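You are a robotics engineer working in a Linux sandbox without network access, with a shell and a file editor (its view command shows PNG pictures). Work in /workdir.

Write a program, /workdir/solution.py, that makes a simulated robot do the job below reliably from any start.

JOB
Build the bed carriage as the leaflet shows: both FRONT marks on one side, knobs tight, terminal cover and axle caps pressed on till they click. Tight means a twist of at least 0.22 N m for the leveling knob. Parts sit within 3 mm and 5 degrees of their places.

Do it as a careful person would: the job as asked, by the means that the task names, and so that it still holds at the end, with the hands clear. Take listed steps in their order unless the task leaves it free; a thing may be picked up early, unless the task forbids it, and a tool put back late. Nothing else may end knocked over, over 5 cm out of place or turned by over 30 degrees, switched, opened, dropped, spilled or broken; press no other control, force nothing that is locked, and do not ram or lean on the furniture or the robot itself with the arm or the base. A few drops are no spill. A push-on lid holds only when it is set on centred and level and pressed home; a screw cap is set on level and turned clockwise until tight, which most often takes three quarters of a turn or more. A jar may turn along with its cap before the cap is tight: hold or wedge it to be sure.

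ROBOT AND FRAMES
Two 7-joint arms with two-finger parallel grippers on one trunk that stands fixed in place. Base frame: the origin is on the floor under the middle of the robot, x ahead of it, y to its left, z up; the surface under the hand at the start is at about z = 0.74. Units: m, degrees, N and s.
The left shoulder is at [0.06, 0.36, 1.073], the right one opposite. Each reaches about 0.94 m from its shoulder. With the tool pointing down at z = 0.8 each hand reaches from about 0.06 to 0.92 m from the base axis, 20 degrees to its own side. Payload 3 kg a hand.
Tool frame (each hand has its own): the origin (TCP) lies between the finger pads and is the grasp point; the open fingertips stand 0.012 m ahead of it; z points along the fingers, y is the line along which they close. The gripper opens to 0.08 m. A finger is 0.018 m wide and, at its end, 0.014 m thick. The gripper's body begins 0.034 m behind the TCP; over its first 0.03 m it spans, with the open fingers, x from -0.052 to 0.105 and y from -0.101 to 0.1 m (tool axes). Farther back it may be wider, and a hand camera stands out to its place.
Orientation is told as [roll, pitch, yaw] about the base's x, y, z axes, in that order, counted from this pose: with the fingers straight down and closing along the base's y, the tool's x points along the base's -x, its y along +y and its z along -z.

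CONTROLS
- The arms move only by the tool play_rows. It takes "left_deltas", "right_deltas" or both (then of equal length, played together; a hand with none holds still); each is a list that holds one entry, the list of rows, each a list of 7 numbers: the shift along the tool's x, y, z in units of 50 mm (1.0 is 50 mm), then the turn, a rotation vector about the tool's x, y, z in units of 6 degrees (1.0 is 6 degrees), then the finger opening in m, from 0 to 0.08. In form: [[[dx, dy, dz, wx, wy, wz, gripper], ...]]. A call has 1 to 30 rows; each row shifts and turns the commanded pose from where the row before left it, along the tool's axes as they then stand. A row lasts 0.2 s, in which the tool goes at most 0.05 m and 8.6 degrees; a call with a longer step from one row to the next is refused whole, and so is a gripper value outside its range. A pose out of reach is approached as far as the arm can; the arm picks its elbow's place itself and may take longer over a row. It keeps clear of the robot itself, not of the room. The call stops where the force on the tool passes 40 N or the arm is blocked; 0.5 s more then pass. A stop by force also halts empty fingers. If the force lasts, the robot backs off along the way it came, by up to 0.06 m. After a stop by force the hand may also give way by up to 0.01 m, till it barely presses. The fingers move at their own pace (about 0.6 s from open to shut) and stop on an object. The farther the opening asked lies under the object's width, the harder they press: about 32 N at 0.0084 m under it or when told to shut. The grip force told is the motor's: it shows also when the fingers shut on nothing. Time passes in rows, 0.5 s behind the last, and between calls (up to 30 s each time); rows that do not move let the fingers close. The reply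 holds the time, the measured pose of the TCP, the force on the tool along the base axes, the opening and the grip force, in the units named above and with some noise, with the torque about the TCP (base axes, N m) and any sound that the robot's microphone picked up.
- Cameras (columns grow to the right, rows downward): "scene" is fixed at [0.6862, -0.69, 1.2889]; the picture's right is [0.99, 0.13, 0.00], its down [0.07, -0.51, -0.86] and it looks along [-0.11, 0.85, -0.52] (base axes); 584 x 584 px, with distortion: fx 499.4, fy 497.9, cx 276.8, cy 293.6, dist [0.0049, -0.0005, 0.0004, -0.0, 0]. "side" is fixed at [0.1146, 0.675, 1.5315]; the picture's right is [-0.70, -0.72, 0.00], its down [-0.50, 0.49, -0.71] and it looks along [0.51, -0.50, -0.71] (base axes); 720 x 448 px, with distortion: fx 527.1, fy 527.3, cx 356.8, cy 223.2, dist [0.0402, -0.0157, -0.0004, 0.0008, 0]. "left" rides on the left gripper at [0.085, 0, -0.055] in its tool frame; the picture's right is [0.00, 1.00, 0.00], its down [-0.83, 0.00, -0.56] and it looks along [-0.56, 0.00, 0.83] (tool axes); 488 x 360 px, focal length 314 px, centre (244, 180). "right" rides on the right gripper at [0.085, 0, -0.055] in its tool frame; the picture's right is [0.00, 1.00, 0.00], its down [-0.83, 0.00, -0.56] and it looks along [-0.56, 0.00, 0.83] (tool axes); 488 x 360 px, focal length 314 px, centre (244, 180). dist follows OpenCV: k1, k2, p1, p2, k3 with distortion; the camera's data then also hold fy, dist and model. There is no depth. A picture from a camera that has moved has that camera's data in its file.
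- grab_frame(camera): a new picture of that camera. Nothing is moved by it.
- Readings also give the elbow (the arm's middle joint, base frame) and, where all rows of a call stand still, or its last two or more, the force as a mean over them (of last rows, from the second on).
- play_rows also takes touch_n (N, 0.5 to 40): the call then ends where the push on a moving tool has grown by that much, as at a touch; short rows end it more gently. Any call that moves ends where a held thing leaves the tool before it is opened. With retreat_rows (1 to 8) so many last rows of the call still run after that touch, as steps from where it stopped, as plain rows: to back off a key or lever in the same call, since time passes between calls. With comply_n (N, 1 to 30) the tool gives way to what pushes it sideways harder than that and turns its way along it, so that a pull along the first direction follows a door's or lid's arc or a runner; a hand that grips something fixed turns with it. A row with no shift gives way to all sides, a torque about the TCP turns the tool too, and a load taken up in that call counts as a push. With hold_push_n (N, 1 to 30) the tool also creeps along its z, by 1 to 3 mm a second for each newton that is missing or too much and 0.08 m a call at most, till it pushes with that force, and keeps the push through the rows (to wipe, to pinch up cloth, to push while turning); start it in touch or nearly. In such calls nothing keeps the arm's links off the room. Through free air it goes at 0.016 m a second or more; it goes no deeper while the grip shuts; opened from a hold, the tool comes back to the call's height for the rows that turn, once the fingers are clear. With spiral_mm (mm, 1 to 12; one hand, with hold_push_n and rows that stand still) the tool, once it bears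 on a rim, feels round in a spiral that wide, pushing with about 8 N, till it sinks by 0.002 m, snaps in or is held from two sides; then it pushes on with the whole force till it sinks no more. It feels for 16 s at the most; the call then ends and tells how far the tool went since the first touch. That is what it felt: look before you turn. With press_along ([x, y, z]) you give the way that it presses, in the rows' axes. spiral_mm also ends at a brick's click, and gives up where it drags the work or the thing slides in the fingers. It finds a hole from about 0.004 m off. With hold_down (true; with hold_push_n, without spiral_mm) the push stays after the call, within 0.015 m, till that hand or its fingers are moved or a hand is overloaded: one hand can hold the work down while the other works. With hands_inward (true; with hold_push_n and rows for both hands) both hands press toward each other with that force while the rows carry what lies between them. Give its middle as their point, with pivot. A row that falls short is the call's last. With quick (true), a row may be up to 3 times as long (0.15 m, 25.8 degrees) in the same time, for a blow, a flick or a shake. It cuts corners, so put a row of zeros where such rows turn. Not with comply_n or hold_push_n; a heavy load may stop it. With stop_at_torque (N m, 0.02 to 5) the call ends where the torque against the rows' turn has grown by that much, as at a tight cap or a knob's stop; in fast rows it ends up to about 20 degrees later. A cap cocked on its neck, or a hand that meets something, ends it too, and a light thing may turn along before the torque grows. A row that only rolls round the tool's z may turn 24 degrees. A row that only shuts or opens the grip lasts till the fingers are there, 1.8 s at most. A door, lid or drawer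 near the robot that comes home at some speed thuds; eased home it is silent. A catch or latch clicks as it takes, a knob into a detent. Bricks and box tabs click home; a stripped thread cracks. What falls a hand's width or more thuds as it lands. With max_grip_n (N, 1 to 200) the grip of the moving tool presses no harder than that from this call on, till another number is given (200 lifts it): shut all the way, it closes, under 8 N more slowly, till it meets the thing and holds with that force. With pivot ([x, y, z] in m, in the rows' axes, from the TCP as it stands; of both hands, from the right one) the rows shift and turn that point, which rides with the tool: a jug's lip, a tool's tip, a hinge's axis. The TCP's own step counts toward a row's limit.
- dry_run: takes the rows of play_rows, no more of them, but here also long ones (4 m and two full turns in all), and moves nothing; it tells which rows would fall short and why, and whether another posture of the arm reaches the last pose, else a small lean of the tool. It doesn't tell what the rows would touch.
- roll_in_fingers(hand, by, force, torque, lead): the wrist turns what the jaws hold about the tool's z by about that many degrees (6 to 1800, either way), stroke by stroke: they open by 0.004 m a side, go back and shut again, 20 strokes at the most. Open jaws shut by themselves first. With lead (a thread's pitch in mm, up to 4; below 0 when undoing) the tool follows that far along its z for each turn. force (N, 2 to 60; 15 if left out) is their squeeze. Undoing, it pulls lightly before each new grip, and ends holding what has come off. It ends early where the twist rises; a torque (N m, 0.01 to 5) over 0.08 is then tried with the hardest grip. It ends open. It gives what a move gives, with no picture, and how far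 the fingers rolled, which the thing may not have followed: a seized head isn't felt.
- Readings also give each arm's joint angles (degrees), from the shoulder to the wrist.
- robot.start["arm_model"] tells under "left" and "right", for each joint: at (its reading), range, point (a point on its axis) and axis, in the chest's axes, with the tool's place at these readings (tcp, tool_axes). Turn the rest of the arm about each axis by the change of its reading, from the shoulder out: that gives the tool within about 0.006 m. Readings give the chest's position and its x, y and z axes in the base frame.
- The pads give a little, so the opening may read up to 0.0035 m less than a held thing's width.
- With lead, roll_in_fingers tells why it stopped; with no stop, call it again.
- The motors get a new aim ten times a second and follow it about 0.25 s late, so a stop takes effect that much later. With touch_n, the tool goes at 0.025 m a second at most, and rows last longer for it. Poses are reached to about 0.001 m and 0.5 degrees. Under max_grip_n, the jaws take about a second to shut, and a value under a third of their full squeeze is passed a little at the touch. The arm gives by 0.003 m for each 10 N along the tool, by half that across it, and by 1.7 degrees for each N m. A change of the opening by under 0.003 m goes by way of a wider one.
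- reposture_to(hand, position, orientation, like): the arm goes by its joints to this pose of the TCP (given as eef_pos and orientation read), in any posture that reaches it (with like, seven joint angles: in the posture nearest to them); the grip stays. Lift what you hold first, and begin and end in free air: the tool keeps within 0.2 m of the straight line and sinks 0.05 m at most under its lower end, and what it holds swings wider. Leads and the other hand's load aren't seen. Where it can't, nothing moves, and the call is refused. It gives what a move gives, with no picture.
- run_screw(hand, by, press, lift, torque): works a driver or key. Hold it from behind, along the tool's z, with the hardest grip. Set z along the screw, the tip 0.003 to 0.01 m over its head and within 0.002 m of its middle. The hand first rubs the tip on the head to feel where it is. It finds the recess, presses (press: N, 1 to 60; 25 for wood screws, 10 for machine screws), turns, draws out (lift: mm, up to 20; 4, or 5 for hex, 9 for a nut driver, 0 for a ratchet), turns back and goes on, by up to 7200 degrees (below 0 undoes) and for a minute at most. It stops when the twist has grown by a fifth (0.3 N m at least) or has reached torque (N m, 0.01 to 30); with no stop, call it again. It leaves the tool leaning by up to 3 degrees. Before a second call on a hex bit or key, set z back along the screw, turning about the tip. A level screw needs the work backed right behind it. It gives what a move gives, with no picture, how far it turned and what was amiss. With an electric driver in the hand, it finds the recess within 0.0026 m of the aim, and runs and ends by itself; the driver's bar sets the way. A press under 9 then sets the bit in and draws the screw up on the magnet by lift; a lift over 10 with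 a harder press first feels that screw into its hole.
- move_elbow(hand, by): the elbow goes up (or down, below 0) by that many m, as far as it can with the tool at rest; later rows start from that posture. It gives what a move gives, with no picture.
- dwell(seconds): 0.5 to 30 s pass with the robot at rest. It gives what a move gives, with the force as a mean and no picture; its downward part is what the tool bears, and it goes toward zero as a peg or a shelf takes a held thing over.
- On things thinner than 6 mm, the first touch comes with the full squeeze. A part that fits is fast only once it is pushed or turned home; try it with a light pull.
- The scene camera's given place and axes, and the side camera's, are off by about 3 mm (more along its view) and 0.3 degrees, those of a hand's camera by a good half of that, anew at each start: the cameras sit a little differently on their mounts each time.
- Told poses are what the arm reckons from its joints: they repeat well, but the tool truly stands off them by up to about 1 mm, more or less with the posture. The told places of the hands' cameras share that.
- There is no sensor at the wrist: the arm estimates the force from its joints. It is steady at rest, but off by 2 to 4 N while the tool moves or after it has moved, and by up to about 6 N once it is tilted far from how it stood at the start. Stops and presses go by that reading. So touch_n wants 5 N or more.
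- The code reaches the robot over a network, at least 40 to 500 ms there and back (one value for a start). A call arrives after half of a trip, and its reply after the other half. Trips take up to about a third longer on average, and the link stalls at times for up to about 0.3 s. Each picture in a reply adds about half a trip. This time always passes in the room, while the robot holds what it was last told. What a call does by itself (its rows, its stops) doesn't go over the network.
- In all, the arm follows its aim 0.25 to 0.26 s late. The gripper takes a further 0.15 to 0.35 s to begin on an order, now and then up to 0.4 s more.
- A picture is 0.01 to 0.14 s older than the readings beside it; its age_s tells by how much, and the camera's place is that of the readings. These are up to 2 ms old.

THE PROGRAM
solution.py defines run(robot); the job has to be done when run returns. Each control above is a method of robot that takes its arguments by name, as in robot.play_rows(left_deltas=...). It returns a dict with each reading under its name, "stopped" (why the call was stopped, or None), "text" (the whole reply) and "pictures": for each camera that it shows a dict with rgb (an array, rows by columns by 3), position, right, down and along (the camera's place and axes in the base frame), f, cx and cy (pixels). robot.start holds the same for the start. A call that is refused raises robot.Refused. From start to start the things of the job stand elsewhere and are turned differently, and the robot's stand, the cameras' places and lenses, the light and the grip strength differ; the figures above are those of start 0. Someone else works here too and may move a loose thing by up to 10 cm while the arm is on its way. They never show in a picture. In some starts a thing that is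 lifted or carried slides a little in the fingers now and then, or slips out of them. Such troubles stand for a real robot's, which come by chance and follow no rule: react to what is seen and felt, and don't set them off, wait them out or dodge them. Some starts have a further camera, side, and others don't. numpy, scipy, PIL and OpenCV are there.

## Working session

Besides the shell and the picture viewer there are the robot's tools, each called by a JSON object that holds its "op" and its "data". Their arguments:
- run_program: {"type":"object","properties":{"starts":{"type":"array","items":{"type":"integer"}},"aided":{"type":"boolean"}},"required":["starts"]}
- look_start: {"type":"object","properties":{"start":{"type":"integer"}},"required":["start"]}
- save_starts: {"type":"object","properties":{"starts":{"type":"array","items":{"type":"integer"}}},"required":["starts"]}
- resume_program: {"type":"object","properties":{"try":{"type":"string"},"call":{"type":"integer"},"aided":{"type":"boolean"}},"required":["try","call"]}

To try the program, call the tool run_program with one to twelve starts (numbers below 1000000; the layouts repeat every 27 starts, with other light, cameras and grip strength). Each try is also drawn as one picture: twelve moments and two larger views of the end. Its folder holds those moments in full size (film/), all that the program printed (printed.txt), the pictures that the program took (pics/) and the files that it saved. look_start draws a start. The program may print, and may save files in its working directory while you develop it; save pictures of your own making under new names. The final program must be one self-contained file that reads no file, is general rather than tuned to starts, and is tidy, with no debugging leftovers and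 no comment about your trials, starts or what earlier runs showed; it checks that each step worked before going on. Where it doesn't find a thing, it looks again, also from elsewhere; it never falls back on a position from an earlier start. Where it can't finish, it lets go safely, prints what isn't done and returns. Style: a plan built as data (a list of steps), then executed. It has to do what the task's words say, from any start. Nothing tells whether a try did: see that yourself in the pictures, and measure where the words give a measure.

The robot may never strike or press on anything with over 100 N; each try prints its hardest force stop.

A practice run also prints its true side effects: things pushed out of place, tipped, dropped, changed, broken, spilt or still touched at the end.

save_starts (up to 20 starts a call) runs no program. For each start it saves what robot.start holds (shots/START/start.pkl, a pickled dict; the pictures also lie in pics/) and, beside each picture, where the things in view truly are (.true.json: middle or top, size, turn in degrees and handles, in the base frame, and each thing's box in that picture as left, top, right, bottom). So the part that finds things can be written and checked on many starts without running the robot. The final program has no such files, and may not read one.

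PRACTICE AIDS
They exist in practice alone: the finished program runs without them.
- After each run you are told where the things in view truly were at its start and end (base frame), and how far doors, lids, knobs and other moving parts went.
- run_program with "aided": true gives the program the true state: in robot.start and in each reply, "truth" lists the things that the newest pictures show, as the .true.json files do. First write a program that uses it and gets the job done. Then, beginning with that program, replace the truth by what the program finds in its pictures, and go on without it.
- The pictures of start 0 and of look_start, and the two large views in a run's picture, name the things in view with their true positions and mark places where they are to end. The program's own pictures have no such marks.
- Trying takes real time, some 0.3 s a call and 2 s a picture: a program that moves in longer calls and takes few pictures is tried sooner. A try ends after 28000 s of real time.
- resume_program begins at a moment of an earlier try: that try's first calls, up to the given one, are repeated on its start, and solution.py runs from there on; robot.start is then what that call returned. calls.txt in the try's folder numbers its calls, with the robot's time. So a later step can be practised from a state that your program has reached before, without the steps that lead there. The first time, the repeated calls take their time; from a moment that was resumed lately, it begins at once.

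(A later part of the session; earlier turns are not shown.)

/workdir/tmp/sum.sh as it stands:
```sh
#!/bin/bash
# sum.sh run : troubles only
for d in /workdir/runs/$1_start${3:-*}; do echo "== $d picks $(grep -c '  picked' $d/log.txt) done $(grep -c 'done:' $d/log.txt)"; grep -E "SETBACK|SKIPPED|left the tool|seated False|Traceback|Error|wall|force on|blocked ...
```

```bash
cd /workdir && cat src/e_job.py; cat dev/hooks.py; cat dev/drops.py; cat build.sh
```

```text
# ---------------------------------------------------------------- the job

class Builder:
    def __init__(self, robot):
        self.robot = robot
        self.hands = [Hand(robot, 'left'), Hand(robot, 'right')]
        self.hand = self.hands[0]
        self.bench = None

    # ---- getting about

    def use(self, hand):
        """Makes this the working hand; the other goes to its rest."""
        for other in self.hands:
            if other is not hand and not other.resting:
                self.travel(other, other.rest, 0.08)
        self.hand = hand
        return hand

    def travel(self, hand, goal, gap=None):
        """Goes up, across and down to a pose; where the straight way is not free, by a point nearer the robot."""
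        height, boxes = CRUISE, gripper_boxes(0, 0.08)
        if hand.load and hand.load.kind is PLATE:
            height, boxes = CRUISE + 0.02, np.vstack([boxes, [[(-0.095, -0.001, -0.03), (0.095, 0.08, 0.03)]]])
        start, end = (pose.at_height(max(pose.at[2], height)) for pose in (hand.aim, goal))
        obstacles = self.bench.tall_things() if self.bench else np.zeros((0, 3))
        routes = [[start, end]]
        for back in (0.05, 0.1, 0.16, 0.22):
            via = (start.at + end.at) / 2 - (back, 0, 0)
            routes.append([start, Pose(via, start.axes), Pose(via, end.axes), end])
        route = next((route for route in routes if all(
            hand.stretch(pose) < STRETCH + MM and room_around(pose, boxes, obstacles) > 5 * MM
            for pose in hand.path(route)[len(hand.path(route[:1])):])), routes[-1])
        hand.move(hand.rows(route[:1]) + hand.rows(route[1:], gap) + hand.rows([goal], pace=0.025))

    def rise(self):
        self.travel(self.hand, self.hand.aim.at_height(max(self.hand.aim.at[2], CRUISE + 0.02)))

    def look_from(self, hand, eye, lean=10):
        """A picture with the hand's camera at this point, or as near to it as the arm gets."""
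        axes = tool_axes(0, lean)
        pose = Pose(eye - axes @ CAMERA.at, axes)
        while hand.stretch(pose) > STRETCH - 0.014:
            pose = pose.shifted((hand.shoulder - pose.at) * (0.01, 0.01, 0))
        self.travel(self.use(hand), pose, 0.08)
        return hand.look()

    # ---- finding things

    def sweep(self, back=0.17, lean=10):
        """Pictures of the whole work area, in their order from left to right."""
        views = []
        for hand in sorted(self.hands, key=lambda hand: hand is not self.hand):
            views += [self.look_from(hand, self.bench.bed.at + (-back, y, 0.36), lean)
                      for y in ((0.12, 0.27, 0.42) if hand.sign > 0 else (-0.03, -0.18, -0.33))]
        return sorted(views, key=lambda view: -view.eye.at[1])

    def survey(self):
        """Finds the fixtures and the loose parts."""
        bed = spot_bed([View(picture, opening=0.08 if name in ('left', 'right') else None)
                        for name, picture in self.robot.start['pictures'].items()])
        for hand, x in product(self.hands, (0.4, 0.55)):
            bed = bed or spot_bed([self.look_from(hand, [x, 0.12 * hand.sign, TABLE + 0.42])])
        if bed is None:
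            raise Setback('the bed was not found')
        self.bench = bench = Bench(bed)
        for outlook in OUTLOOKS:
            views = self.sweep(*outlook)
            bed, share = fit_bed(views[1:-1], bench.bed, (8, 8, 0, 0, 0, 4))
            bench.leaflet = bench.leaflet or find_leaflet(views, bed.at)
            if share > 0.5 and bench.leaflet:
                break
        if share <= 0.5:
            raise Setback('the edges of the bed were not made out')
        bench.bed = lettered_side(views, bed, (0, 90, 180, 270),
                                  np.vstack([patch(-63, -57, y, y + 18, 0, 1) for y in (22, -40)]))
        bench.stand = find_stand(views, bench.bed.at)
        for thing in bench.take_stock(views):
            thing.known = True
        bench.ground = np.vstack([bench.bed(NEST)] + [thing.points() for thing in bench.loose if thing.known]
                                 + ([bench.stand(STAND)] if bench.stand else []))

    def inspect(self, thing):
        """Makes out how a small thing lies from close pictures; it is forgotten if they show no such part."""
        bench = self.bench
        bench.loose.remove(thing)
        views = []
        for hand, pose in plan_looks(bench, self.hands, thing):
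            self.travel(self.use(hand), pose, 0.08)
            views.append(hand.look())
        others = [other for other in bench.parts(thing.kind) if other.known]
        patches = [[pixel for pixel in bench.patches(view, thing.kind)
                    if not any(view.covers(other.points(), pixel) for other in others)] for view in views]
        pose = make_out(views, patches, thing.kind, thing.middle)
        if pose:
            bench.loose.append(Thing(thing.kind, pose, distance=0.2))

    def known_parts(self, kind):
        """The loose parts of a kind, after a close look at all that may be a missing one."""
        while self.bench.doubtful(kind):
            self.inspect(self.bench.doubtful(kind)[0])
        return [thing for thing in self.bench.parts(kind) if thing.known]

    def locate_bed(self, view):
        """Corrects the bed's pose from close by, which also takes out the small errors of this arm."""
        pose, share = fit_bed([view], self.bench.bed, (2, 2, 0, 0, 0, 0.1), (9, 4, 2))
        if share > 0.4 and apart(pose.at, self.bench.bed.at) < 4 * MM:
            self.bench.bed = pose

    def is_seated(self, step, view):
        seat = self.bench.seat(step)
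        if step.kind is PLATE:
            pose, share = fit_plate([view], seat, (3, 3, 2, 1, 1, 1), (9, 4, 2))
            return share > 0.45 and np.linalg.norm(pose.at - seat.at) < 4.5 * MM
        return view.filling(step.kind, seat)[0] > 0.6

    # ---- handling

    def pick(self, transfer):
        """Looks at the thing from just above and takes it; returns False if it does not lie as was thought."""
        bench, hand, thing, kind = self.bench, self.use(transfer.hand), transfer.thing, transfer.thing.kind
        hold, extra = thing.pose.inverse() * transfer.start, 0.03 if kind is PLATE else 0
        self.travel(hand, transfer.start.at_height(max(CRUISE + extra, transfer.start.at[2] + 0.06)),
                    transfer.width + PLAY + extra / 10)
        view = hand.look()
        thing.known = thing in bench.notice(view) or kind is PLATE and bench.update(thing, view)
        start, boxes = thing.pose * hold, gripper_boxes(transfer.width, transfer.width + PLAY)
        if not thing.known or room_around(start, boxes, bench.obstacles(but=thing)) < ROOM - MM:
            return False
        thing.known = False
        self.travel(hand, start.shifted((0.04 + extra / 3) * UP))
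        if hand.feel([start], 8, 5 * MM) and hand.pose.at[2] > start.at[2] + 1.5 * MM:
            raise Setback(f'the hand met something on its way to the {kind.name}')
        hand.shut(kind.squeeze if kind is PLATE else GENTLE)
        if not -4 * MM < hand.opening - transfer.width < 1.5 * MM:
            raise Setback(f'the fingers did not shut on the {kind.name}')
        bench.loose.remove(thing)
        held = hand.pose.inverse() * thing.pose
        hand.load = Thing(kind, held.shifted([0, -held(kind.middle)[1], 0]))
        return True

    def set_down(self, end, known):
        """Lowers the held part until it stands, at about this pose of the tool, and lets go."""
        hand = self.hand
        self.travel(hand, end.shifted(0.04 * UP))
        hand.feel([end.shifted(-MM * UP)], 6, 2.5 * MM)
        self.bench.loose.append(Thing(hand.load.kind, hand.pose * hand.load.pose, known, distance=0.5))
        hand.let_go()
        self.rise()

    def rearrangement(self, step, moved):
        """A transfer that brings a part for this step nearer to being mounted, or None."""
        bench, hands = self.bench, self.hands
        parts = self.known_parts(step.kind)
        plans = (plan_relay(bench, hands, thing, bench.seat(step)) if thing.upright
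                 else plan_tipping(bench, hands, thing) for thing in parts)
        transfer = next(filter(None, plans), None)
        if transfer or moved is None:
            return transfer
        spots = [thing.middle for thing in parts] + [bench.seat(step).at]
        for thing in sorted(bench.loose, key=lambda thing: thing.kind is not PLATE):
            in_the_way = thing not in parts and any(apart(thing.middle, spot) < 0.07 for spot in spots)
            if thing.known and thing.kind not in moved and (in_the_way or thing.kind is PLATE is not step.kind):
                transfer = plan_relay(bench, hands, thing) if thing.upright else plan_tipping(bench, hands, thing)
                if transfer:
                    moved += [PLATE] if thing.kind is PLATE else []
                    return transfer
        return None

    def fetch(self, step):
        """Takes a part for this step. Where none can go straight to its seat, it looks about and rearranges things."""
        bench, outlooks, moved = self.bench, list(OUTLOOKS), None
        for _ in range(20):
            ready = [thing for thing in self.known_parts(step.kind) if thing.upright]
            direct = plan_transfer(bench, self.hands, ready, bench.seat(step))
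            transfer = direct or self.rearrangement(step, moved)
            if transfer is None:
                if not outlooks:
                    break
                bench.take_stock(self.sweep(*outlooks.pop(0)))
                moved = moved or []
            elif self.pick(transfer):
                if direct:
                    return transfer
                self.set_down(transfer.end, known=transfer.thing.upright)
        raise Setback(f'no {step.kind.name} was found that can be taken')

    def put_on(self, step, end):
        """Takes the held part over its seat, lines the two up, and feels it home."""
        hand, kind = self.hand, step.kind
        over = (kind.entry + 12) * MM * UP
        self.travel(hand, end.shifted(over))
        hand.shut(kind.squeeze)
        for spiral in (4, 7):
            view = hand.look()
            self.locate_bed(view)
            if kind is PLATE:
                measure_slide(hand, view)
            seat = self.bench.seat(step)
            goal = Pose(seat.at, seat.axes if kind is PLATE else end.axes @ hand.load.pose.axes) * hand.load.pose.inverse()
            hand.heard_click = False
            hand.feel([goal.shifted(over - 3 * MM * UP), goal.shifted(-MM * UP)], 5, 2.5 * MM)
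            caught, height = False, np.inf
            while not hand.heard_click and hand.pose.at[2] < height - 4 * MM:
                height = hand.pose.at[2]
                if not kind.clicks and height < goal.at[2] + 2 * MM:
                    return
                caught = hand.search(10, spiral)
            if hand.heard_click or caught and not kind.clicks and hand.pose.at[2] < goal.at[2] + 8 * MM:
                return
            if hand.feel([hand.aim.shifted(6 * MM * UP)], 8, 1.5 * MM) and kind.clicks:
                return
            hand.move(hand.rows([goal.shifted(over)], pace=0.01))
        raise Setback(f'the {kind.name} did not go on')

    # ---- the steps

    def bring_in(self, step):
        """Moves to a free place each part of a kind that the carriage, once built, would leave no room to take."""
        bench, seat = self.bench, self.bench.seat(next(later for later in MOUNTINGS if later.kind is step.kind))
        for _ in range(8):
            plans = (plan_relay(bench, self.hands, thing, seat) if thing.upright else plan_tipping(bench, self.hands, thing)
                     for thing in self.known_parts(step.kind)
                     if not (thing.upright and plan_transfer(bench.finished(), self.hands, [thing], thing.pose)))
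            transfer = next(filter(None, plans), None)
            if transfer is None:
                return
            if self.pick(transfer):
                self.set_down(transfer.end, known=transfer.thing.upright)

    def mount(self, step):
        self.put_on(step, self.fetch(step).end)
        self.hand.let_go()
        self.rise()
        view = self.hand.look()
        self.locate_bed(view)
        if not self.is_seated(step, view):
            raise Setback(f'the {step.kind.name} is not seen in its place')
        self.bench.mounted[step.seat] = Thing(step.kind, self.bench.seat(step))

    def tighten(self, step):
        """Runs a knob down its stud stroke by stroke, until the wrist feels it tight."""
        knob = self.bench.mounted[step.seat]
        home, obstacles = self.bench.seat(step).shifted(-THREAD * UP), self.bench.obstacles(but=knob)
        hand, start, sweep = max(((hand, *plan_strokes(hand, home.at, obstacles)) for hand in self.hands),
                                 key=lambda plan: min(plan[2], 60) + (plan[0] is self.hand))
        if sweep < 20:
            raise Setback('no hand has room to turn the knob')
        wide, leaning = KNOB.size[0] * MM + PLAY, start.axes[2, 2] > -0.999
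        axis, fast = (-UP @ start.axes, 16) if leaning else (UP, 24)

        def rolls(degrees, gap, rate):
            count = int(np.ceil(abs(degrees) / rate))
            return [[0, 0, 0, *axis * degrees / count / 6, gap]] * count

        def stroke(degrees, rate, torque):
            """Grips, turns, opens and turns back; returns whether the turn met this torque."""
            hand.move(hand.rows([start], wide))
            hand.shut(32)
            if abs(hand.opening - KNOB.size[0] * MM) > 4 * MM:
                raise Setback('the fingers did not shut on the knob')
            stopped = hand.play(rolls(degrees, 0, rate) + [[0] * 6 + [wide]] + rolls(-degrees, wide, fast),
                                stop_at_torque=torque, quick=bool(leaning))
            hand.gap = wide
            if stopped:
                hand.play([[0] * 6 + [wide]])
            return bool(stopped) and 'torque' in hand.text + stopped

        self.travel(self.use(hand), start, wide)
        for _ in range(0, 3300, sweep):
            if stroke(sweep, fast, 0.25) and stroke(min(sweep, 45), 3, 0.34):
                knob.pose = home
                self.rise()
                return
        raise Setback('the knob did not get tight')

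    def recover(self):
        """Gets the working hand empty and clear."""
        hand, bench = self.hand, self.bench
        hand.aim = hand.pose
        try:
            if hand.load:
                self.rise()
                thing = Thing(hand.load.kind, hand.pose * hand.load.pose)
                ends = [place.turned(yaw) * Pose(axes=thing.pose.axes) * hand.load.pose.inverse()
                        for place in bench.free_places(thing, bench.bed.at - (0.15, 0, 0)) for yaw in (0, 180)]
                end, _ = best_stance(hand, ends, hand.opening, bench.obstacles())
                self.set_down(end or hand.aim.at_height(TABLE + 0.02), known=False)
        finally:
            hand.let_go()
        self.rise()

    def carry_out(self, step):
        for attempt in range(6):
            try:
                if attempt:
                    self.recover()
                    self.bench.take_stock(self.sweep())
                return getattr(self, step.action)(step)
            except (Setback, self.robot.Refused) as setback:
                print(f'{step}: {setback}')
        raise Setback(f'it could not {step}')

    def withdraw(self):
        """Lets go of what is still held and takes both hands clear."""
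        for hand in sorted(self.hands, key=lambda hand: hand is not self.hand):
            try:
                if hand.gap == 0:
                    self.recover()
                self.travel(hand, hand.rest, 0.08)
            except (Setback, self.robot.Refused) as setback:
                print(f'the {hand.side} hand did not get back to its rest: {setback}')


def measure_slide(hand, view):
    """Notes where the held plate has got to, if it has slid in the fingers."""
    expected = hand.pose * hand.load.pose
    pose, share = fit_plate([view], expected, (5, 0.3, 2, 0.3, 0.7, 0.3), (14, 8, 4, 2))
    if share > 0.4 and apart(pose.at, expected.at) > 2 * MM:
        hand.load.pose = hand.pose.inverse() * expected.shifted((pose.at - expected.at) * (1, 1, 0))


def run(robot):
    builder, todo = Builder(robot), list(PLAN)
    try:
        builder.survey()
        while todo:
            builder.carry_out(todo[0])
            print(f'done: {todo.pop(0)}')
    except (Setback, robot.Refused) as setback:
        print(f'stopped, because {setback}; not done: ' + '; '.join(map(str, todo)))
    builder.withdraw()

# ================= development hooks (not part of the final program)
import pickle as _pk, time as _time, traceback as _tb
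np.set_printoptions(precision=1, suppress=True, linewidth=220)
_S = {'t': 0, 'n': 0, 'truth': {}, 'call': 0}
_print = print
def _log(*a):
    with open('log.txt', 'a') as f: _print(f"[{_S['t']:.0f} c{_S['call']}]", *a, file=f)
def print(*a, **k): _log(*(a if a[0].startswith('done') else ('SETBACK', *a)))
def _truth(kind, at):
    T = [t for t in _S.get('last', []) if t['name'] == kind.name]
    if not T: return None
    return min(T, key=lambda t: np.linalg.norm(np.array(t['centre']) - at))
def _err(kind, pose):
    c = pose([0, 0, 0.0145 if kind is PLATE else kind.solid[:, 2].max() / 2]); t = _truth(kind, c)
    return '' if t is None else f"err {(c - t['centre']) * 1e3} tilt {t['tilt']} yaw {t['yaw']} foot {t['foot_top_z'][0]}"
class _Robot:
    def __init__(s, r): s.r, s.start, s.Refused = r, r.start, r.Refused
    def __getattr__(s, n):
        f = getattr(s.r, n)
        def g(**k):
            r = f(**k); _S['call'] += 1; _S['t'] = r.get('t', _S['t'])
            if n == 'grab_frame':
                _S['last'] = r.get('truth', []); _S['reply'] = r
                for t in _S['last']:
                    if not any(u['name'] == t['name'] and np.linalg.norm(np.array(u['centre']) - t['centre']) < .004 for u in _S['truth'].values()):
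                        _S['truth'][len(_S['truth'])] = t
                        if _S['call'] > 16 and t['foot_top_z'][0] < .752 or 15 < t['tilt'] < 170: _log('   TRUTH new', t['name'], t['centre'], 'tilt', t['tilt'])
            elif n == 'play_rows':
                h = 'left' if 'left_deltas' in k else 'right'
                x = [l for l in r['text'].split('\n') if not l.startswith(('t:', 'left_', 'right_', 'chest', 'left joints', 'right joints', 'stops so'))]
                x = [l.replace("the force on the tool changed by as much as was asked; the commanded pose now lies on the row's line, as far along as the tool got", 'TOUCH').replace('the commanded pose is now the measured one', 'SYNC').replace('stopped in ', '').replace(f' ({h} hand)', '').replace(f'the {h} tool went since the first touch', 'went').replace('it sank and bears again, or is held from two sides', 'SANK') for l in x]
                o = {a: b for a, b in k.items() if a in ('touch_n', 'hold_push_n', 'stop_at_torque')}
                q = r[h + '_joint angles']
                if max(abs(q[0]), abs(q[2])) > 75 and _S['t'] > _S.get('qt', 0) + 25: _S['qt'] = _S['t']; _log('   JOINTS', h, q, np.array(r[h + '_eef_pos']) * 1e3, r[h + '_orientation'], r[h + '_elbow'])
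                if x or (o and 'stop_at_torque' not in o): _log('    ', h[0], len(k[h + '_deltas'][0]), o, np.array(r[h + '_eef_pos']) * 1e3, r[h + '_orientation'], 'F', r[h + '_ft_force'], *(['T', r[h + '_ft_torque']] if 'stop_at_torque' in o else []), 'o', r[h + '_opening'], x or '')
            return r
        return g
def _wrap(cls, name, after=None, before=None):
    f = getattr(cls, name)
    def g(*a, **k):
        b = before and before(*a, **k); r = f(*a, **k)
        if after: after(r, b, *a, **k)
        return r
    setattr(cls, name, g)
def _yaw(p): return round(float(np.degrees(np.arctan2(p.axes[1, 0], p.axes[0, 0]))), 2)
def _tilt(p): return round(float(angle(p.axes[:, 2], UP)))
def _looked(v, b, h):
    ld = h.load and (h.load.kind.name, h.load.pose.at, h.load.pose.axes)
    _pk.dump(dict(pictures=_S['reply']['pictures'], truth=_S['last'], mount=h.mount, gain=h.gain, opening=h.opening, pose=(h.pose.at, h.pose.axes), load=ld), open(f"v{_S['call']:03d}.pkl", 'wb'))
_wrap(Hand, 'look', _looked)
def _moved(r, b, h, rows):
    e = (h.pose.at - h.aim.at) * 1e3; a = np.degrees(Rotation.from_matrix(h.pose.axes.T @ h.aim.axes).magnitude())
    if np.linalg.norm(e) > 1.8 or a > 1.2 or _S['call'] - b > (len(rows) + 29) // 30: _log('   OFF AIM', _S['call'] - b, h.side, e, round(a, 1), h.aim.at * 1e3, h.angles(h.aim), round(h.stretch(h.aim), 3))
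_wrap(Hand, 'move', _moved, lambda h, rows: _S['call'])
def _stock(r, b, B, v):
    _log('stock', ' | '.join(f"{k.name.split()[1]} " + ' '.join(f"({t.pose.at[0]*1e3:.0f},{t.pose.at[1]*1e3:.0f}{'' if t.known else '!'})" for t in B.parts(k) if t in r or t.known) + f" +{sum(t not in r and not t.known for t in B.parts(k))}?" for k in (PLATE,) + SMALL_KINDS if B.wanted(k)).replace(' +0?', ''))
_wrap(Bench, 'take_stock', _stock)
def _bench(r, b, s):
    B = s.bench
    _log('bed', B.bed.at * 1e3, _yaw(B.bed), 'stand', B.stand and ((B.stand.at - B.bed.at) * 1e3, _yaw(B.stand)), 'leaflet', B.leaflet and ((B.leaflet.at - B.bed.at) * 1e3, _yaw(B.leaflet)), 'mounts', [h.mount * 1e3 for h in s.hands])
_wrap(Builder, 'survey', _bench)
def _picked(r, b, s, t):
    h = t.hand
    _log('  picked' if r else '  NOT PICKED', t.thing.kind.name, h.side, f'lean {h.angles(t.start)[1]:.0f}>{h.angles(t.end)[1]:.0f} yaw {h.angles(t.start)[2]:.0f}>{h.angles(t.end)[2]:.0f} cost {t.cost:.1f}', 'held', h.load and h.load.middle * 1e3, t.thing.pose.at * 1e3, _err(t.thing.kind, t.thing.pose), 'o', h.opening, t.thing.known)
_wrap(Builder, 'pick', _picked)
def _inspected(r, b, s, t):
    n = [x for x in s.bench.loose if x not in b]
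    _log('  INSPECTED', t.kind.name, t.middle * 1e3, '->', *([n[0].middle * 1e3, 'tilt', _tilt(n[0].pose), _err(t.kind, n[0].pose)] if n else ['nothing', _err(t.kind, t.pose)]))
_wrap(Builder, 'inspect', _inspected, lambda s, t: list(s.bench.loose))
_wrap(Builder, 'set_down', lambda r, b, s, end, known: _log('  SET DOWN', s.bench.loose[-1].kind.name, s.bench.loose[-1].middle * 1e3, 'tilt', _tilt(s.bench.loose[-1].pose)))
_fit0 = fit
def fit(*a, **k):
    r = _fit0(*a, **k); _S['share'] = round(float(r[1]), 2); _S['fit'] = r[0]; return r
_wrap(Builder, 'locate_bed', lambda r, b, s, v: _log('  bed local', s.bench.bed.at * 1e3, _yaw(s.bench.bed), _S['share'], s.hand.load and 'load ' + _err(s.hand.load.kind, s.hand.pose * s.hand.load.pose) or ''))
_ms0 = measure_slide
def measure_slide(h, v):
    b = h.pose * h.load.pose; _ms0(h, v); _log('  plate in hand', (_S['fit'].at - b.at) * 1e3, _S['share'])
_wrap(Builder, 'is_seated', lambda r, b, s, step, v: _log('  seated', r, _S['share'] if step.kind is PLATE else np.array(v.filling(step.kind, s.bench.seat(step))) * 100, _err(step.kind, s.bench.seat(step))))
_wrap(Builder, 'put_on', lambda r, b, s, step, t: _log('  on at', ((s.hand.pose * s.hand.load.pose).at - s.bench.seat(step).at) * 1e3, 'click', s.hand.heard_click))
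_run0 = run
def run(robot):
    t0 = _time.time()
    try: _run0(_Robot(robot))
    except Exception: _log(_tb.format_exc()); _print('CRASH')
    _log('wall', round(_time.time() - t0))

# ---- dev: on near beds no tightening, but parts are let fall on the way
_tr0, _ti0, _pk0 = Builder.travel, Builder.tighten, Builder.pick
_rng = np.random.default_rng()
def _easy(s): return s.bench is not None and s.bench.bed.at[0] < EASY
EASY = 0.69
def _pick(s, t):
    r = _pk0(s, t); _S['drop'] = r and _easy(s) and _rng.random() < (0.35 if t.thing.kind is not PLATE else 0.2) and _S.get('drops', 0) < 7; return r
def _travel(s, hand, goal, gap=None):
    if hand.load and _S.get('drop'):
        _S['drop'] = False; _S['drops'] = _S.get('drops', 0) + 1
        h = CRUISE + 0.02 * (hand.load.kind is PLATE)
        P = hand.path([hand.aim.at_height(h), goal.at_height(max(h, goal.at[2]))]); k = _rng.integers(2, max(3, len(P) - 1)); kind = hand.load.kind
        a = hand.rows(P[:k]); hand.load = None
        hand.move(a + hand.rows(P[k:k + 2], hand.opening + 0.012))
        raise Setback(f'LET FALL {kind.name} at {P[k - 1].at * 1e3}')
    return _tr0(s, hand, goal, gap)
Builder.pick, Builder.travel = _pick, _travel
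Builder.tighten = lambda s, step: None if _easy(s) else _ti0(s, step)
#!/bin/bash
# build.sh [dev [extra.py]]
cd /workdir; cat src/a_base.py src/b_vision.py src/c_world.py src/d_hand.py src/e_job.py > main.py
cp main.py solution.py
if [ "$1" = dev ]; then cat dev/hooks.py $2 >> solution.py; fi
python3 -m py_compile solution.py && wc -l main.py
```

```bash
cd /workdir && tmp/sum.sh 014 190 12 | head -60; tmp/sum.sh 014 190 16 | head -60
```

```text
== /workdir/runs/014_start12 picks 19 done 19
[916 c409] SETBACK tighten the knob at (62, -68): the knob did not get tight
[1424 c609] l 8 {} [835.6 25.9 830.4] [0.2, -19.5, -30.3] F [-0.1, -1.7, -0.7] o 0.0 ['row 8: the held thing left the tool; SYNC']
[1424 c609] SETBACK mount the wheel at (27, 20): the wheel left the fingers
[1461 c631] I wheel [765.4 4.4 781.5] tilt 0 err [-0.6 -0.6 0.5] tilt 0 foot 0.776
[1523 c659] seated False [47.1 7.9] err [-0.9 -1.9 0. ] tilt 0 foot 0.781
[1523 c659] SETBACK mount the wheel at (0, -20): the wheel is not seen in its place
[1561 c681] I wheel [810.6 -9.3 785.8] tilt 0 err [-0.4 -0.3 -0.2] tilt 0 foot 0.781
[1567 c683] NOT PICKED wheel right lean -15>-15 yaw 30>30 cost 2.5 held None [810.6 -9.3 780.8] err [-0.4 -0.3 -0.2] tilt 0 foot 0.781 o 0.0331 False
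[1588 c690] I wheel [811. -8.4 786.6] tilt 0 err [0. 0.6 0.6] tilt 0 foot 0.781
[1600 c693] NOT PICKED wheel right lean -15>-15 yaw 30>0 cost 3.1 held None [811. -8.4 781.6] err [0. 0.6 0.6] tilt 0 foot 0.781 o 0.0328 False
[1623 c700] I wheel [811. -8.3 786.6] tilt 0 err [0. 0.7 0.6] tilt 0 foot 0.781
[1635 c703] NOT PICKED wheel right lean -15>-15 yaw 30>30 cost 3.1 held None [811. -8.3 781.6] err [0. 0.7 0.6] tilt 0 foot 0.781 o 0.0328 False
[1656 c710] I wheel [811.2 -8.1 786.6] tilt 0 err [0.2 0.9 0.6] tilt 0 foot 0.781
[1670 c714] NOT PICKED wheel right lean -15>-15 yaw 30>30 cost 3.1 held None [811.2 -8.1 781.6] err [0.2 0.9 0.6] tilt 0 foot 0.781 o 0.0331 False
[1692 c721] I wheel [811.3 -8.2 786.5] tilt 0 err [0.3 0.8 0.5] tilt 0 foot 0.781
[1706 c725] NOT PICKED wheel right lean -15>-15 yaw 30>0 cost 3.1 held None [811.3 -8.2 781.5] err [0.3 0.8 0.5] tilt 0 foot 0.781 o 0.0328 False
[1730 c733] I wheel [811.1 -9.1 785.6] tilt 0 err [ 0.1 -0.1 -0.4] tilt 0 foot 0.781
[1742 c736] NOT PICKED wheel right lean -15>-15 yaw 30>0 cost 3.2 held None [811.1 -9.1 780.6] err [ 0.1 -0.1 -0.4] tilt 0 foot 0.781 o 0.0335 False
[1764 c743] I wheel [811.3 -8.3 786.9] tilt 0 err [0.3 0.7 0.9] tilt 0 foot 0.781
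[1776 c746] NOT PICKED wheel right lean -15>-15 yaw 30>0 cost 3.0 held None [811.3 -8.3 781.9] err [0.3 0.7 0.9] tilt 0 foot 0.781 o 0.0331 False
[1798 c753] I wheel [811.3 -8.1 786.5] tilt 0 err [0.3 0.9 0.5] tilt 0 foot 0.781
[1810 c756] NOT PICKED wheel right lean -15>-15 yaw 30>30 cost 3.1 held None [811.3 -8.1 781.5] err [0.3 0.9 0.5] tilt 0 foot 0.781 o 0.0328 False
[1828 c762] I wheel [810.7 -9.1 785.5] tilt 0 err [-0.3 -0.1 -0.5] tilt 0 foot 0.781
[1835 c764] NOT PICKED wheel right lean -15>-15 yaw 30>0 cost 2.8 held None [810.7 -9.1 780.5] err [-0.3 -0.1 -0.5] tilt 0 foot 0.781 o 0.0331 False
[1857 c771] I wheel [810.6 -8. 785.8] tilt 0 err [-0.4 1. -0.2] tilt 0 foot 0.781
[1868 c774] NOT PICKED wheel right lean -15>-15 yaw 30>30 cost 3.3 held None [810.6 -8. 780.8] err [-0.4 1. -0.2] tilt 0 foot 0.781 o 0.0328 False
[1887 c780] I wheel [810.8 -9.3 785.4] tilt 0 err [-0.2 -0.3 -0.6] tilt 0 foot 0.781
[1894 c782] NOT PICKED wheel right lean -15>-15 yaw 30>0 cost 2.9 held None [810.8 -9.3 780.4] err [-0.2 -0.3 -0.6] tilt 0 foot 0.781 o 0.0328 False
[1915 c789] I wheel [810.8 -7.8 785.8] tilt 0 err [-0.2 1.2 -0.2] tilt 0 foot 0.781
[1927 c792] NOT PICKED wheel right lean -15>-15 yaw 45>0 cost 3.3 held None [810.8 -7.8 780.8] err [-0.2 1.2 -0.2] tilt 0 foot 0.781 o 0.0335 False
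[1944 c798] I wheel [810.9 -9.3 785.7] tilt 0 err [-0.1 -0.3 -0.3] tilt 0 foot 0.781
[1951 c800] NOT PICKED wheel right lean -15>-15 yaw 30>30 cost 2.9 held None [810.9 -9.3 780.7] err [-0.1 -0.3 -0.3] tilt 0 foot 0.781 o 0.0331 False
[1972 c807] I wheel [811.2 -8.2 786.5] tilt 0 err [0.2 0.8 0.5] tilt 0 foot 0.781
[1981 c808] JOINTS left [117.8, 25.5, -135.0, 149.3, 23.4, 51.9, -35.3] [449.3 480.7 997.7] [-0.5, -0.1, -0.1] [0.0729, 0.2591, 1.3831]
[1986 c811] NOT PICKED wheel right lean -15>-15 yaw 30>0 cost 3.1 held None [811.2 -8.2 781.5] err [0.2 0.8 0.5] tilt 0 foot 0.781 o 0.0328 False
[2009 c818] I wheel [810.9 -9.3 785.6] tilt 0 err [-0.1 -0.3 -0.4] tilt 0 foot 0.781
[2016 c819] JOINTS left [108.6, 30.9, -126.1, 148.5, 30.5, 55.2, -40.4] [449.1 479. 999.7] [-0.2, 0.1, -0.1] [0.085, 0.225, 1.3687]
[2020 c821] NOT PICKED wheel right lean -15>-15 yaw 30>30 cost 3.2 held None [810.9 -9.3 780.6] err [-0.1 -0.3 -0.4] tilt 0 foot 0.781 o 0.0328 False
[2042 c828] I wheel [811.2 -8. 786.6] tilt 0 err [0.2 1. 0.6] tilt 0 foot 0.781
[2049 c829] JOINTS left [109.4, 30.2, -126.8, 148.4, 29.7, 54.9, -39.7] [449.7 479.4 999.8] [-0.3, 0.1, 0.1] [0.084, 0.2289, 1.3709]
[2054 c831] NOT PICKED wheel right lean -15>-15 yaw 30>30 cost 3.1 held None [811.2 -8. 781.6] err [0.2 1. 0.6] tilt 0 foot 0.781 o 0.0328 False
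[2072 c837] I wheel [810.6 -9.3 785.4] tilt 0 err [-0.4 -0.3 -0.6] tilt 0 foot 0.781
[2079 c839] NOT PICKED wheel right lean -15>-15 yaw 30>0 cost 2.9 held None [810.6 -9.3 780.4] err [-0.4 -0.3 -0.6] tilt 0 foot 0.781 o 0.0331 False
[2100 c846] I wheel [810.7 -7.9 786.2] tilt 0 err [-0.3 1.1 0.2] tilt 0 foot 0.781
[2107 c847] JOINTS left [108.9, 31.1, -126.3, 148.7, 30.7, 55.2, -40.2] [ 448.8 478.3 1000.3] [-0.1, 0.0, 0.2] [0.0832, 0.223, 1.369]
[2112 c849] NOT PICKED wheel right lean -15>-15 yaw 30>30 cost 3.1 held None [810.7 -7.9 781.2] err [-0.3 1.1 0.2] tilt 0 foot 0.781 o 0.0328 False
[2133 c856] I wheel [810.8 -7.8 786. ] tilt 0 err [-0.2 1.2 0. ] tilt 0 foot 0.781
[2141 c857] JOINTS left [108.4, 31.5, -125.7, 148.5, 30.5, 55.4, -40.1] [ 448.8 478.5 1000.8] [0.3, 0.2, 0.2] [0.0839, 0.221, 1.3681]
[2146 c859] NOT PICKED wheel right lean -15>-15 yaw 30>30 cost 3.2 held None [810.8 -7.8 781. ] err [-0.2 1.2 0. ] tilt 0 foot 0.781 o 0.0335 False
[2165 c865] I wheel nothing err [-0.2 1.2 0. ] tilt 0 foot 0.781
[2176 c867] JOINTS left [111.4, -50.7, -133.3, 101.0, -36.9, 55.6, -126.1] [617.4 638.4 813. ] [-0.2, -9.9, -119.8] [0.2181, 0.5991, 1.229]
[2187 c873] I wheel nothing err [-216.5 609.4 -41. ] tilt 0 foot 0.781
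[2206 c880] I wheel nothing err [ 21.3 -18.8 -41. ] tilt 0 foot 0.781
[2221 c886] I wheel nothing err [ -6.1 -19.5 -41. ] tilt 0 foot 0.781
[2221 c886] I wheel nothing err [ 288.8 -237.3 -41. ] tilt 0 foot 0.781
[2224 c888] NOT PICKED wheel right lean -15>-15 yaw 30>30 cost 2.5 held None [765.7 4.4 776.5] err [-1.3 -1.6 0.5] tilt 0 foot 0.776 o 0.0331 False
[2224 c888] SETBACK mount the wheel at (0, -20): no wheel was found that can be taken
[2256 c908] I wheel [766.4 5.5 781.1] tilt 0 err [-0.6 -0.5 0.1] tilt 0 foot 0.776
[2261 c909] JOINTS left [111.8, 28.8, -129.1, 149.0, 27.8, 53.4, -38.4] [449.1 480.3 998.6] [0.0, -0.1, -0.1] [0.08, 0.2369, 1.3749]
== /workdir/runs/014_start16 picks 17 done 19
[843 c360] l 9 {} [788.9 29.7 825.4] [-0.8, -9.8, -74.9] F [-0.5, -0.3, -0.3] o 0.0141 ['row 9: the held thing left the tool; SYNC']
[843 c360] SETBACK mount the wheel at (27, 20): the wheel left the fingers
[880 c382] I wheel [712.2 -16.8 780.5] tilt 0 err [ 1.2 -0.8 -0.5] tilt 0 foot 0.776
[929 c408] seated False [56.1 1.2] err [ 1.8 -1.1 0. ] tilt 0 foot 0.781
[929 c408] SETBACK mount the wheel at (0, -20): the wheel is not seen in its place
[966 c429] I wheel [759.2 -9.4 786.9] tilt 0 err [-0.8 0.6 0.9] tilt 0 foot 0.781
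[975 c432] NOT PICKED wheel right lean -0>-0 yaw 30>30 cost 1.2 held None [759.2 -9.4 781.9] err [-0.8 0.6 0.9] tilt 0 foot 0.781 o 0.0329 False
[985 c438] I wheel [761. -10.3 785.6] tilt 0 err [ 1. -0.3 -0.4] tilt 0 foot 0.781
[991 c440] NOT PICKED wheel right lean -0>-0 yaw 30>30 cost 1.2 held None [761. -10.3 780.6] err [ 1. -0.3 -0.4] tilt 0 foot 0.781 o 0.0333 False
[1001 c446] I wheel nothing err [ 1. -0.3 -0.4] tilt 0 foot 0.781
[1016 c452] I wheel nothing err [ 23.8 -17.2 -41. ] tilt 0 foot 0.781
[1035 c459] I wheel [759.9 -8.6 786.7] tilt 0 err [-0.1 1.4 0.7] tilt 0 foot 0.781
[1066 c473] seated False [54.5 5.4] err [ 2.5 -1.3 0. ] tilt 0 foot 0.781
[1066 c473] SETBACK mount the wheel at (0, -20): the wheel is not seen in its place
[1104 c493] I wheel nothing err [ 22.5 -0.2 -41. ] tilt 0 foot 0.781
[1109 c494] JOINTS left [117.3, 25.5, -134.4, 149.2, 23.1, 51.3, -35.2] [451.1 481.7 997.6] [0.1, -0.2, -0.3] [0.0739, 0.259, 1.3831]
[1125 c501] I wheel [759.8 -10.6 785.9] tilt 0 err [ 0.8 -0.6 -0.1] tilt 0 foot 0.781
[1131 c503] NOT PICKED wheel right lean -0>-0 yaw 30>30 cost 1.0 held None [759.8 -10.6 780.9] err [ 0.8 -0.6 -0.1] tilt 0 foot 0.781 o 0.0337 False
[1142 c509] I wheel nothing err [ 0.8 -0.6 -0.1] tilt 0 foot 0.781
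[1162 c517] I wheel [759. -8.8 786.7] tilt 0 err [-0. 1.2 0.7] tilt 0 foot 0.781
[1169 c518] JOINTS left [111.9, 29.4, -129.0, 149.0, 28.1, 54.0, -38.2] [ 448.3 478.7 1000.4] [0.1, 0.0, 0.3] [0.0779, 0.234, 1.3741]
[1194 c531] seated False [49.6 2.9] err [ 2.9 -1.5 0. ] tilt 0 foot 0.781
[1194 c531] SETBACK mount the wheel at (0, -20): the wheel is not seen in its place
[1231 c551] I wheel [758.9 -9.9 787.5] tilt 0 err [-0.1 0.1 1.5] tilt 0 foot 0.781
[1238 c552] JOINTS left [113.9, 28.5, -130.9, 149.2, 26.8, 53.3, -37.1] [ 448.6 478.6 1000.8] [0.0, -0.2, 0.3] [0.0751, 0.2399, 1.3762]
[1260 c565] seated False [53.1 0.8] err [ 2. -1.3 0. ] tilt 0 foot 0.781
[1260 c565] SETBACK mount the wheel at (0, -20): the wheel is not seen in its place
[1300 c587] I wheel [759.6 -8.9 786.8] tilt 0 err [-0.4 1.1 0.8] tilt 0 foot 0.781
[1307 c588] JOINTS left [114.3, 27.3, -131.7, 148.8, 25.7, 52.9, -36.9] [ 450.4 480.8 1000.3] [-0.1, -0.2, 0.0] [0.0771, 0.247, 1.379]
[1312 c591] NOT PICKED wheel right lean -0>-0 yaw 30>30 cost 1.2 held None [759.6 -8.9 781.8] err [-0.4 1.1 0.8] tilt 0 foot 0.781 o 0.0326 False
[1321 c597] I wheel nothing err [-0.4 1.1 0.8] tilt 0 foot 0.781
[1339 c604] I wheel [760.7 -10.6 785.7] tilt 0 err [ 0.7 -0.6 -0.3] tilt 0 foot 0.781
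[1345 c606] NOT PICKED wheel right lean -0>-0 yaw 30>30 cost 1.1 held None [760.7 -10.6 780.7] err [ 0.7 -0.6 -0.3] tilt 0 foot 0.781 o 0.0329 False
[1355 c612] I wheel nothing err [ 0.7 -0.6 -0.3] tilt 0 foot 0.781
[1374 c620] I wheel [759.1 -11.3 787.7] tilt 90 err [-0.9 -1.3 1.7] tilt 0 foot 0.781
[1442 c641] SETBACK mount the wheel at (0, -20): the wheel did not go on
[1453 c646] SET DOWN wheel [590.9 104. 744.5] tilt 0
[1492 c667] JOINTS left [83.3, 52.8, -57.0, 115.2, 50.7, 43.5, 57.6] [592.2 106.7 813. ] [-0.2, -9.8, 59.9] [0.161, 0.0912, 1.228]
[1492 c668] I wheel [589.9 104.5 749.6] tilt 0 err [-0.1 0.5 4.6] tilt 0 foot 0.74
[1510 c673] SETBACK mount the wheel at (0, -20): the fingers did not shut on the wheel
[1510 c673] SETBACK stopped, because it could not mount the wheel at (0, -20); not done: mount the wheel at (0, -20); mount the wheel at (-27, 20); mount the cap at (27, 20); mount the cap a
[1517 c677] wall 1896
```

```bash
cd /workdir && grep -n "seated" runs/014_start*/log.txt | grep -E "foot 0.781|foot 0.792|foot 0.791" | sed -E 's/runs\/014_//; s/log.txt:[0-9]+://' | cut -c1-100 | head -70; cat tmp/sv.py; python3 tmp/sv.py tmp/o.png 3 1 014_start12:659 014_start16:408 014_start16:473
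```

```text
start11/[239 c114]   seated True [94.   8.1] err [-1.1 -0.8  0. ] tilt 0 yaw -74.0 foot 0.781
start11/[349 c158]   seated True [92.1  7.3] err [-0.7 -0.7  0. ] tilt 0 yaw -121.0 foot 0.781
start11/[463 c202]   seated True [97.1  8. ] err [-0.6 -0.6  0. ] tilt 0 yaw -84.0 foot 0.781
start11/[585 c250]   seated True [94.9  8.5] err [-0.2 -0.3  0. ] tilt 0 yaw -55.0 foot 0.781
start11/[707 c295]   seated True [74.6  2.3] err [ 0.8 -0.6  0. ] tilt 0 yaw -155.0 foot 0.781
start11/[733 c308]   seated False [46.7  2.3] err [ 0.6 -0.5  0. ] tilt 0 yaw 13.0 foot 0.781
start11/[792 c341]   seated True [77.1  2.3] err [ 0.6 -0.7  0. ] tilt 0 yaw 15.0 foot 0.781
start11/[823 c355]   seated False [33.   8.2] err [4.5 0.4 0. ] tilt 0 yaw 106.0 foot 0.781
start11/[913 c397]   seated True [67.6 25.6] err [4.5 0.4 0. ] tilt 0 yaw 104.0 foot 0.781
start11/[944 c411]   seated True [83.8 28.5] err [ 4.5 -0.5  0.2] tilt 0 yaw 80.0 foot 0.792
start11/[978 c425]   seated True [82.9 54.6] err [5.3 0.2 0.2] tilt 0 yaw -96.0 foot 0.792
start11/[1043 c446]   seated True [88.9 60.6] err [5.3 0.9 0.2] tilt 0 yaw -112.0 foot 0.792
start12/[230 c103]   seated True [92.9  9.3] err [-1.9  0.5  0. ] tilt 0 yaw -95.0 foot 0.781
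start12/[510 c223]   seated True [89.7  6.8] err [-2.1 -0.5  0. ] tilt 0 yaw -69.0 foot 0.781
start12/[1054 c476]   seated True [95.4  5.3] err [-0.4 -0.8  0. ] tilt 0 yaw -67.0 foot 0.781
start12/[1200 c528]   seated True [95.5  9.8] err [-1.2 -1.2  0. ] tilt 0 yaw 3.0 foot 0.781
start12/[1489 c644]   seated True [67.6  9.2] err [-2.  -1.1  0. ] tilt 0 yaw -162.0 foot 0.781
start12/[1523 c659]   seated False [47.1  7.9] err [-0.9 -1.9  0. ] tilt 0 yaw 42.0 foot 0.781
start12/[2789 c1095]   seated False [53.1  0. ] err [-0.9 -0.9  0. ] tilt 0 yaw -148.0 foot 0.781
start12/[2914 c1153]   seated False [54.8  1.3] err [-0.9 -0.9  0. ] tilt 0 yaw -135.0 foot 0.781
start14/[181 c103]   seated True [93.2  8. ] err [0.9 0.8 0. ] tilt 0 yaw -94.0 foot 0.781
start14/[458 c268]   seated True [92.2 13.5] err [1.  0.4 0. ] tilt 0 yaw -67.0 foot 0.781
start14/[477 c280]   seated True [95.7  7.7] err [ 0.3 -0.   0. ] tilt 0 yaw -3.0 foot 0.781
start14/[915 c516]   seated True [96.9 16.3] err [0.3 0.2 0. ] tilt 0 yaw -38.0 foot 0.781
start14/[935 c528]   seated True [88.8  5.7] err [ 1.  -0.6  0. ] tilt 0 yaw 43.0 foot 0.781
start14/[1038 c582]   seated False [12.  0.] err [-25.6 -41.    0. ] tilt 0 yaw 43.0 foot 0.781
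start14/[1388 c758]   seated True [70.   3.6] err [1.2 0.4 0. ] tilt 180 yaw -177.0 foot 0.781
start14/[1508 c819]   seated False [9.7 0.1] err [-25.5  40.    0. ] tilt 180 yaw -177.0 foot 0.781
start16/[210 c103]   seated True [94.2  9.6] err [-0.3  1.5  0. ] tilt 0 yaw -82.0 foot 0.781
start16/[392 c177]   seated True [85.3 29.6] err [1.5 1.5 0. ] tilt 0 yaw -88.0 foot 0.781
start16/[610 c278]   seated True [94.3 10.5] err [ 0.8 -0.9  0. ] tilt 0 yaw -53.0 foot 0.781
start16/[728 c321]   seated True [95.  10.1] err [ 1.6 -0.3  0. ] tilt 0 yaw -65.0 foot 0.781
start16/[905 c395]   seated True [74.4  6.9] err [ 1.4 -1.4  0. ] tilt 0 yaw -83.0 foot 0.781
start16/[929 c408]   seated False [56.1  1.2] err [ 1.8 -1.1  0. ] tilt 0 yaw 146.0 foot 0.781
start16/[1066 c473]   seated False [54.5  5.4] err [ 2.5 -1.3  0. ] tilt 0 yaw 143.0 foot 0.781
start16/[1194 c531]   seated False [49.6  2.9] err [ 2.9 -1.5  0. ] tilt 0 yaw 141.0 foot 0.781
start16/[1260 c565]   seated False [53.1  0.8] err [ 2.  -1.3  0. ] tilt 0 yaw 140.0 foot 0.781
start21/[224 c127]   seated True [93.4  5.8] err [1.7 0.5 0. ] tilt 0 yaw -57.0 foot 0.781
start21/[599 c294]   seated True [90.5 21.2] err [1.6 0.  0. ] tilt 0 yaw -86.0 foot 0.781
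start21/[728 c344]   seated True [95.5 14.5] err [ 0.7 -0.1  0. ] tilt 0 yaw 42.0 foot 0.781
start21/[841 c387]   seated True [93.9  7.1] err [ 0.8 -0.6  0. ] tilt 0 yaw -89.0 foot 0.781
start21/[978 c438]   seated True [85.9  5.6] err [-0.2 -1.6  0. ] tilt 0 yaw -165.0 foot 0.781
start21/[998 c450]   seated True [71.2  0.7] err [0.6 0.2 0. ] tilt 0 yaw 48.0 foot 0.781
start21/[1025 c463]   seated True [63.7  1.1] err [-0.3 -0.7  0. ] tilt 0 yaw -163.0 foot 0.781
start21/[1048 c476]   seated True [91.1 39.5] err [-0.4 -0.7  0.2] tilt 0 yaw -46.0 foot 0.792
start21/[1072 c489]   seated True [94.8 25. ] err [ 0.2 -0.3  0.2] tilt 0 yaw -24.0 foot 0.792
start21/[1096 c502]   seated True [97.1 51. ] err [-0.7 -0.5  0.2] tilt 0 yaw -70.0 foot 0.792
start22/[372 c209]   seated True [88.3  0.9] err [0.1 0.4 0. ] tilt 0 yaw -80.0 foot 0.781
start22/[489 c279]   seated True [92.   5.9] err [-0.2  1.3  0. ] tilt 0 yaw -84.0 foot 0.781
start22/[668 c373]   seated True [95.5  8.9] err [0.3 1.7 0. ] tilt 0 yaw -170.0 foot 0.781
start26/[342 c153]   seated True [88.2  9.3] err [0.2 0.1 0. ] tilt 0 yaw -53.0 foot 0.781
start26/[689 c297]   seated True [92.2  8.5] err [ 0.2 -0.5  0. ] tilt 0 yaw -43.0 foot 0.781
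start26/[847 c351]   seated True [95.8  9.2] err [ 0.4 -0.6  0. ] tilt 0 yaw -87.0 foot 0.781
start26/[974 c394]   seated True [94.2  5.8] err [-0.5 -0.3  0. ] tilt 0 yaw -62.0 foot 0.781
start26/[1096 c437]   seated True [88.1  0.5] err [-0.1 -1.1  0. ] tilt 0 yaw -85.0 foot 0.781
start26/[1127 c450]   seated True [65.  4.] err [-0.5 -1.6  0. ] tilt 0 yaw 48.0 foot 0.781
start26/[1157 c463]   seated False [51.9  2.6] err [-0.9 -1.6  0. ] tilt 0 yaw -80.0 foot 0.781
start26/[1225 c498]   seated True [62.  0.] err [-0.5 -1.   0. ] tilt 0 yaw -78.0 foot 0.781
start26/[1250 c511]   seated True [97.9 22.8] err [-0.1 -1.1  0.2] tilt 0 yaw -72.0 foot 0.792
start26/[1279 c524]   seated True [97.8 17.3] err [-0.6 -1.7  0.2] tilt 0 yaw -42.0 foot 0.792
start26/[1306 c537]   seated True [97.2 47.9] err [-0.7 -1.2  0.2] tilt 0 yaw -94.0 foot 0.792
start3/[240 c124]   seated True [89.6 17.6] err [ 1.6 -0.6  0. ] tilt 0 yaw -60.0 foot 0.781
start3/[466 c238]   seated True [92.8 11.3] err [ 1.3 -2.3  0. ] tilt 0 yaw -125.0 foot 0.781
start3/[576 c281]   seated True [96.7 12.2] err [-0.6 -1.7  0. ] tilt 0 yaw -90.0 foot 0.781
start3/[718 c338]   seated True [94.5  5. ] err [ 0.1 -2.5  0. ] tilt 0 yaw -60.0 foot 0.781
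start3/[825 c381]   seated True [86.9  1.8] err [-0.2 -2.1  0. ] tilt 0 yaw 163.0 foot 0.781
start3/[851 c394]   seated True [71.4  1. ] err [ 0.1 -1.8  0. ] tilt 0 yaw -15.0 foot 0.781
start3/[874 c407]   seated True [65.   0.9] err [-0.4 -2.2  0. ] tilt 0 yaw -3.0 foot 0.781
start3/[896 c420]   seated True [92.9 36. ] err [-0.5 -2.2  0.2] tilt 0 yaw 142.0 foot 0.792
start3/[918 c433]   seated True [96.9 16.6] err [-0.5 -1.8  0.2] tilt 0 yaw -45.0 foot 0.792
import sys,pickle,numpy as np,cv2
out,cols,scale=sys.argv[1],int(sys.argv[2]),float(sys.argv[3])
ims=[]
for f in sys.argv[4:]:
    r,n=f.split(':')
    d=pickle.load(open(f'/workdir/runs/{r}/v{int(n):03d}.pkl','rb'))
    p=list(d['pictures'].values())[0]
    im=cv2.resize(np.ascontiguousarray(p['rgb'][...,::-1]),None,fx=scale,fy=scale,interpolation=cv2.INTER_CUBIC)
    cv2.putText(im,f,(4,14),0,0.5,(0,255,255),1);ims.append(im)
while len(ims)%cols: ims.append(ims[0]*0)
cv2.imwrite(out,np.vstack([np.hstack(ims[i:i+cols]) for i in range(0,len(ims),cols)]))
```

```bash
cd /workdir && awk '/done: tighten the leveling knob at \(62, 68\)/,/done: tighten the leveling knob at \(62, -68\)/' runs/014_start12/log.txt | cut -c1-260 | head -40
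```

```text
[479 c208] done: tighten the leveling knob at (62, 68)
[486 c210]    OFF AIM 2 left [0.7 0.8 0.3] 0.3 [ 450.  480. 1000.] [ 0. -0. -0.] 0.347
[494 c214]      r 8 {'touch_n': 8} [ 686.5 -203.5  757.2] [0.4, -19.8, 14.8] F [-0.9, 0.8, 1.5] o 0.0449 
[496 c215]   picked leveling knob right lean -20>-20 yaw 15>15 cost 6.2 held [-3.   0.   9.6] [ 692.6 -202.9  740. ] err [-2.4 -0.9  0. ] tilt 0 yaw -70.0 foot 0.74 o 0.0355 False
[501 c218]   bed local [808.    9.6 753. ] -0.09 0.41 load err [-1.8 -0.8 -0.8] tilt 0 yaw -69.0 foot 0.798
[504 c219]      r 9 {'touch_n': 5} [864.3 -59.5 803.8] [0.3, -19.8, 14.7] F [0.5, -1.0, 2.5] o 0.0351 ['row 8: TOUCH']
[507 c220]      r 3 {'hold_push_n': 10} [864.  -60.3 797.6] [0.3, -20.3, 14.6] F [0.9, 1.1, 2.8] o 0.0351 ['went: [-0.001, -0.0003, -0.0058]', 'row 3: SANK; SYNC']
[507 c220]   on at [ 0.  -0.2 -0.5] click False
[510 c223]   bed local [808.    9.6 753. ] -0.09 0.27 
[510 c223]   seated True [89.7  6.8] err [-2.1 -0.5  0. ] tilt 0 yaw -69.0 foot 0.781
[510 c223] done: mount the leveling knob at (62, -68)
[778 c345]      r 9 {'stop_at_torque': 0.25} [871.4 -58.8 793.3] [-0.1, 30.3, -156.8] F [-0.1, -1.3, 1.4] T [-0.17, -0.16, -0.04] o 0.0351 ['row 2: the torque grew by the amount asked; SYNC']
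[916 c409] SETBACK tighten the leveling knob at (62, -68): the knob did not get tight
[945 c425] stock knob (759,-233) (782,-308) | wheel (648,-35) (626,-128) (759,-177) (1099,-246!) +1? | cap (863,-156) (870,-195) (809,-193)
[1019 c458]      r 9 {'stop_at_torque': 0.25} [870.8 -59.  793.7] [0.0, 30.1, -139.8] F [1.5, 1.1, 1.5] T [-0.02, 0.13, 0.02] o 0.0351 ['row 2: the torque grew by the amount asked; SYNC']
[1028 c462]      r 19 {'stop_at_torque': 0.34} [870.6 -58.8 793.5] [0.0, 30.3, -173.8] F [1.9, 1.8, 0.4] T [-0.07, -0.14, -0.22] o 0.0351 ['row 13: the torque grew by the amount asked; SYNC']
[1031 c464] done: tighten the leveling knob at (62, -68)
```

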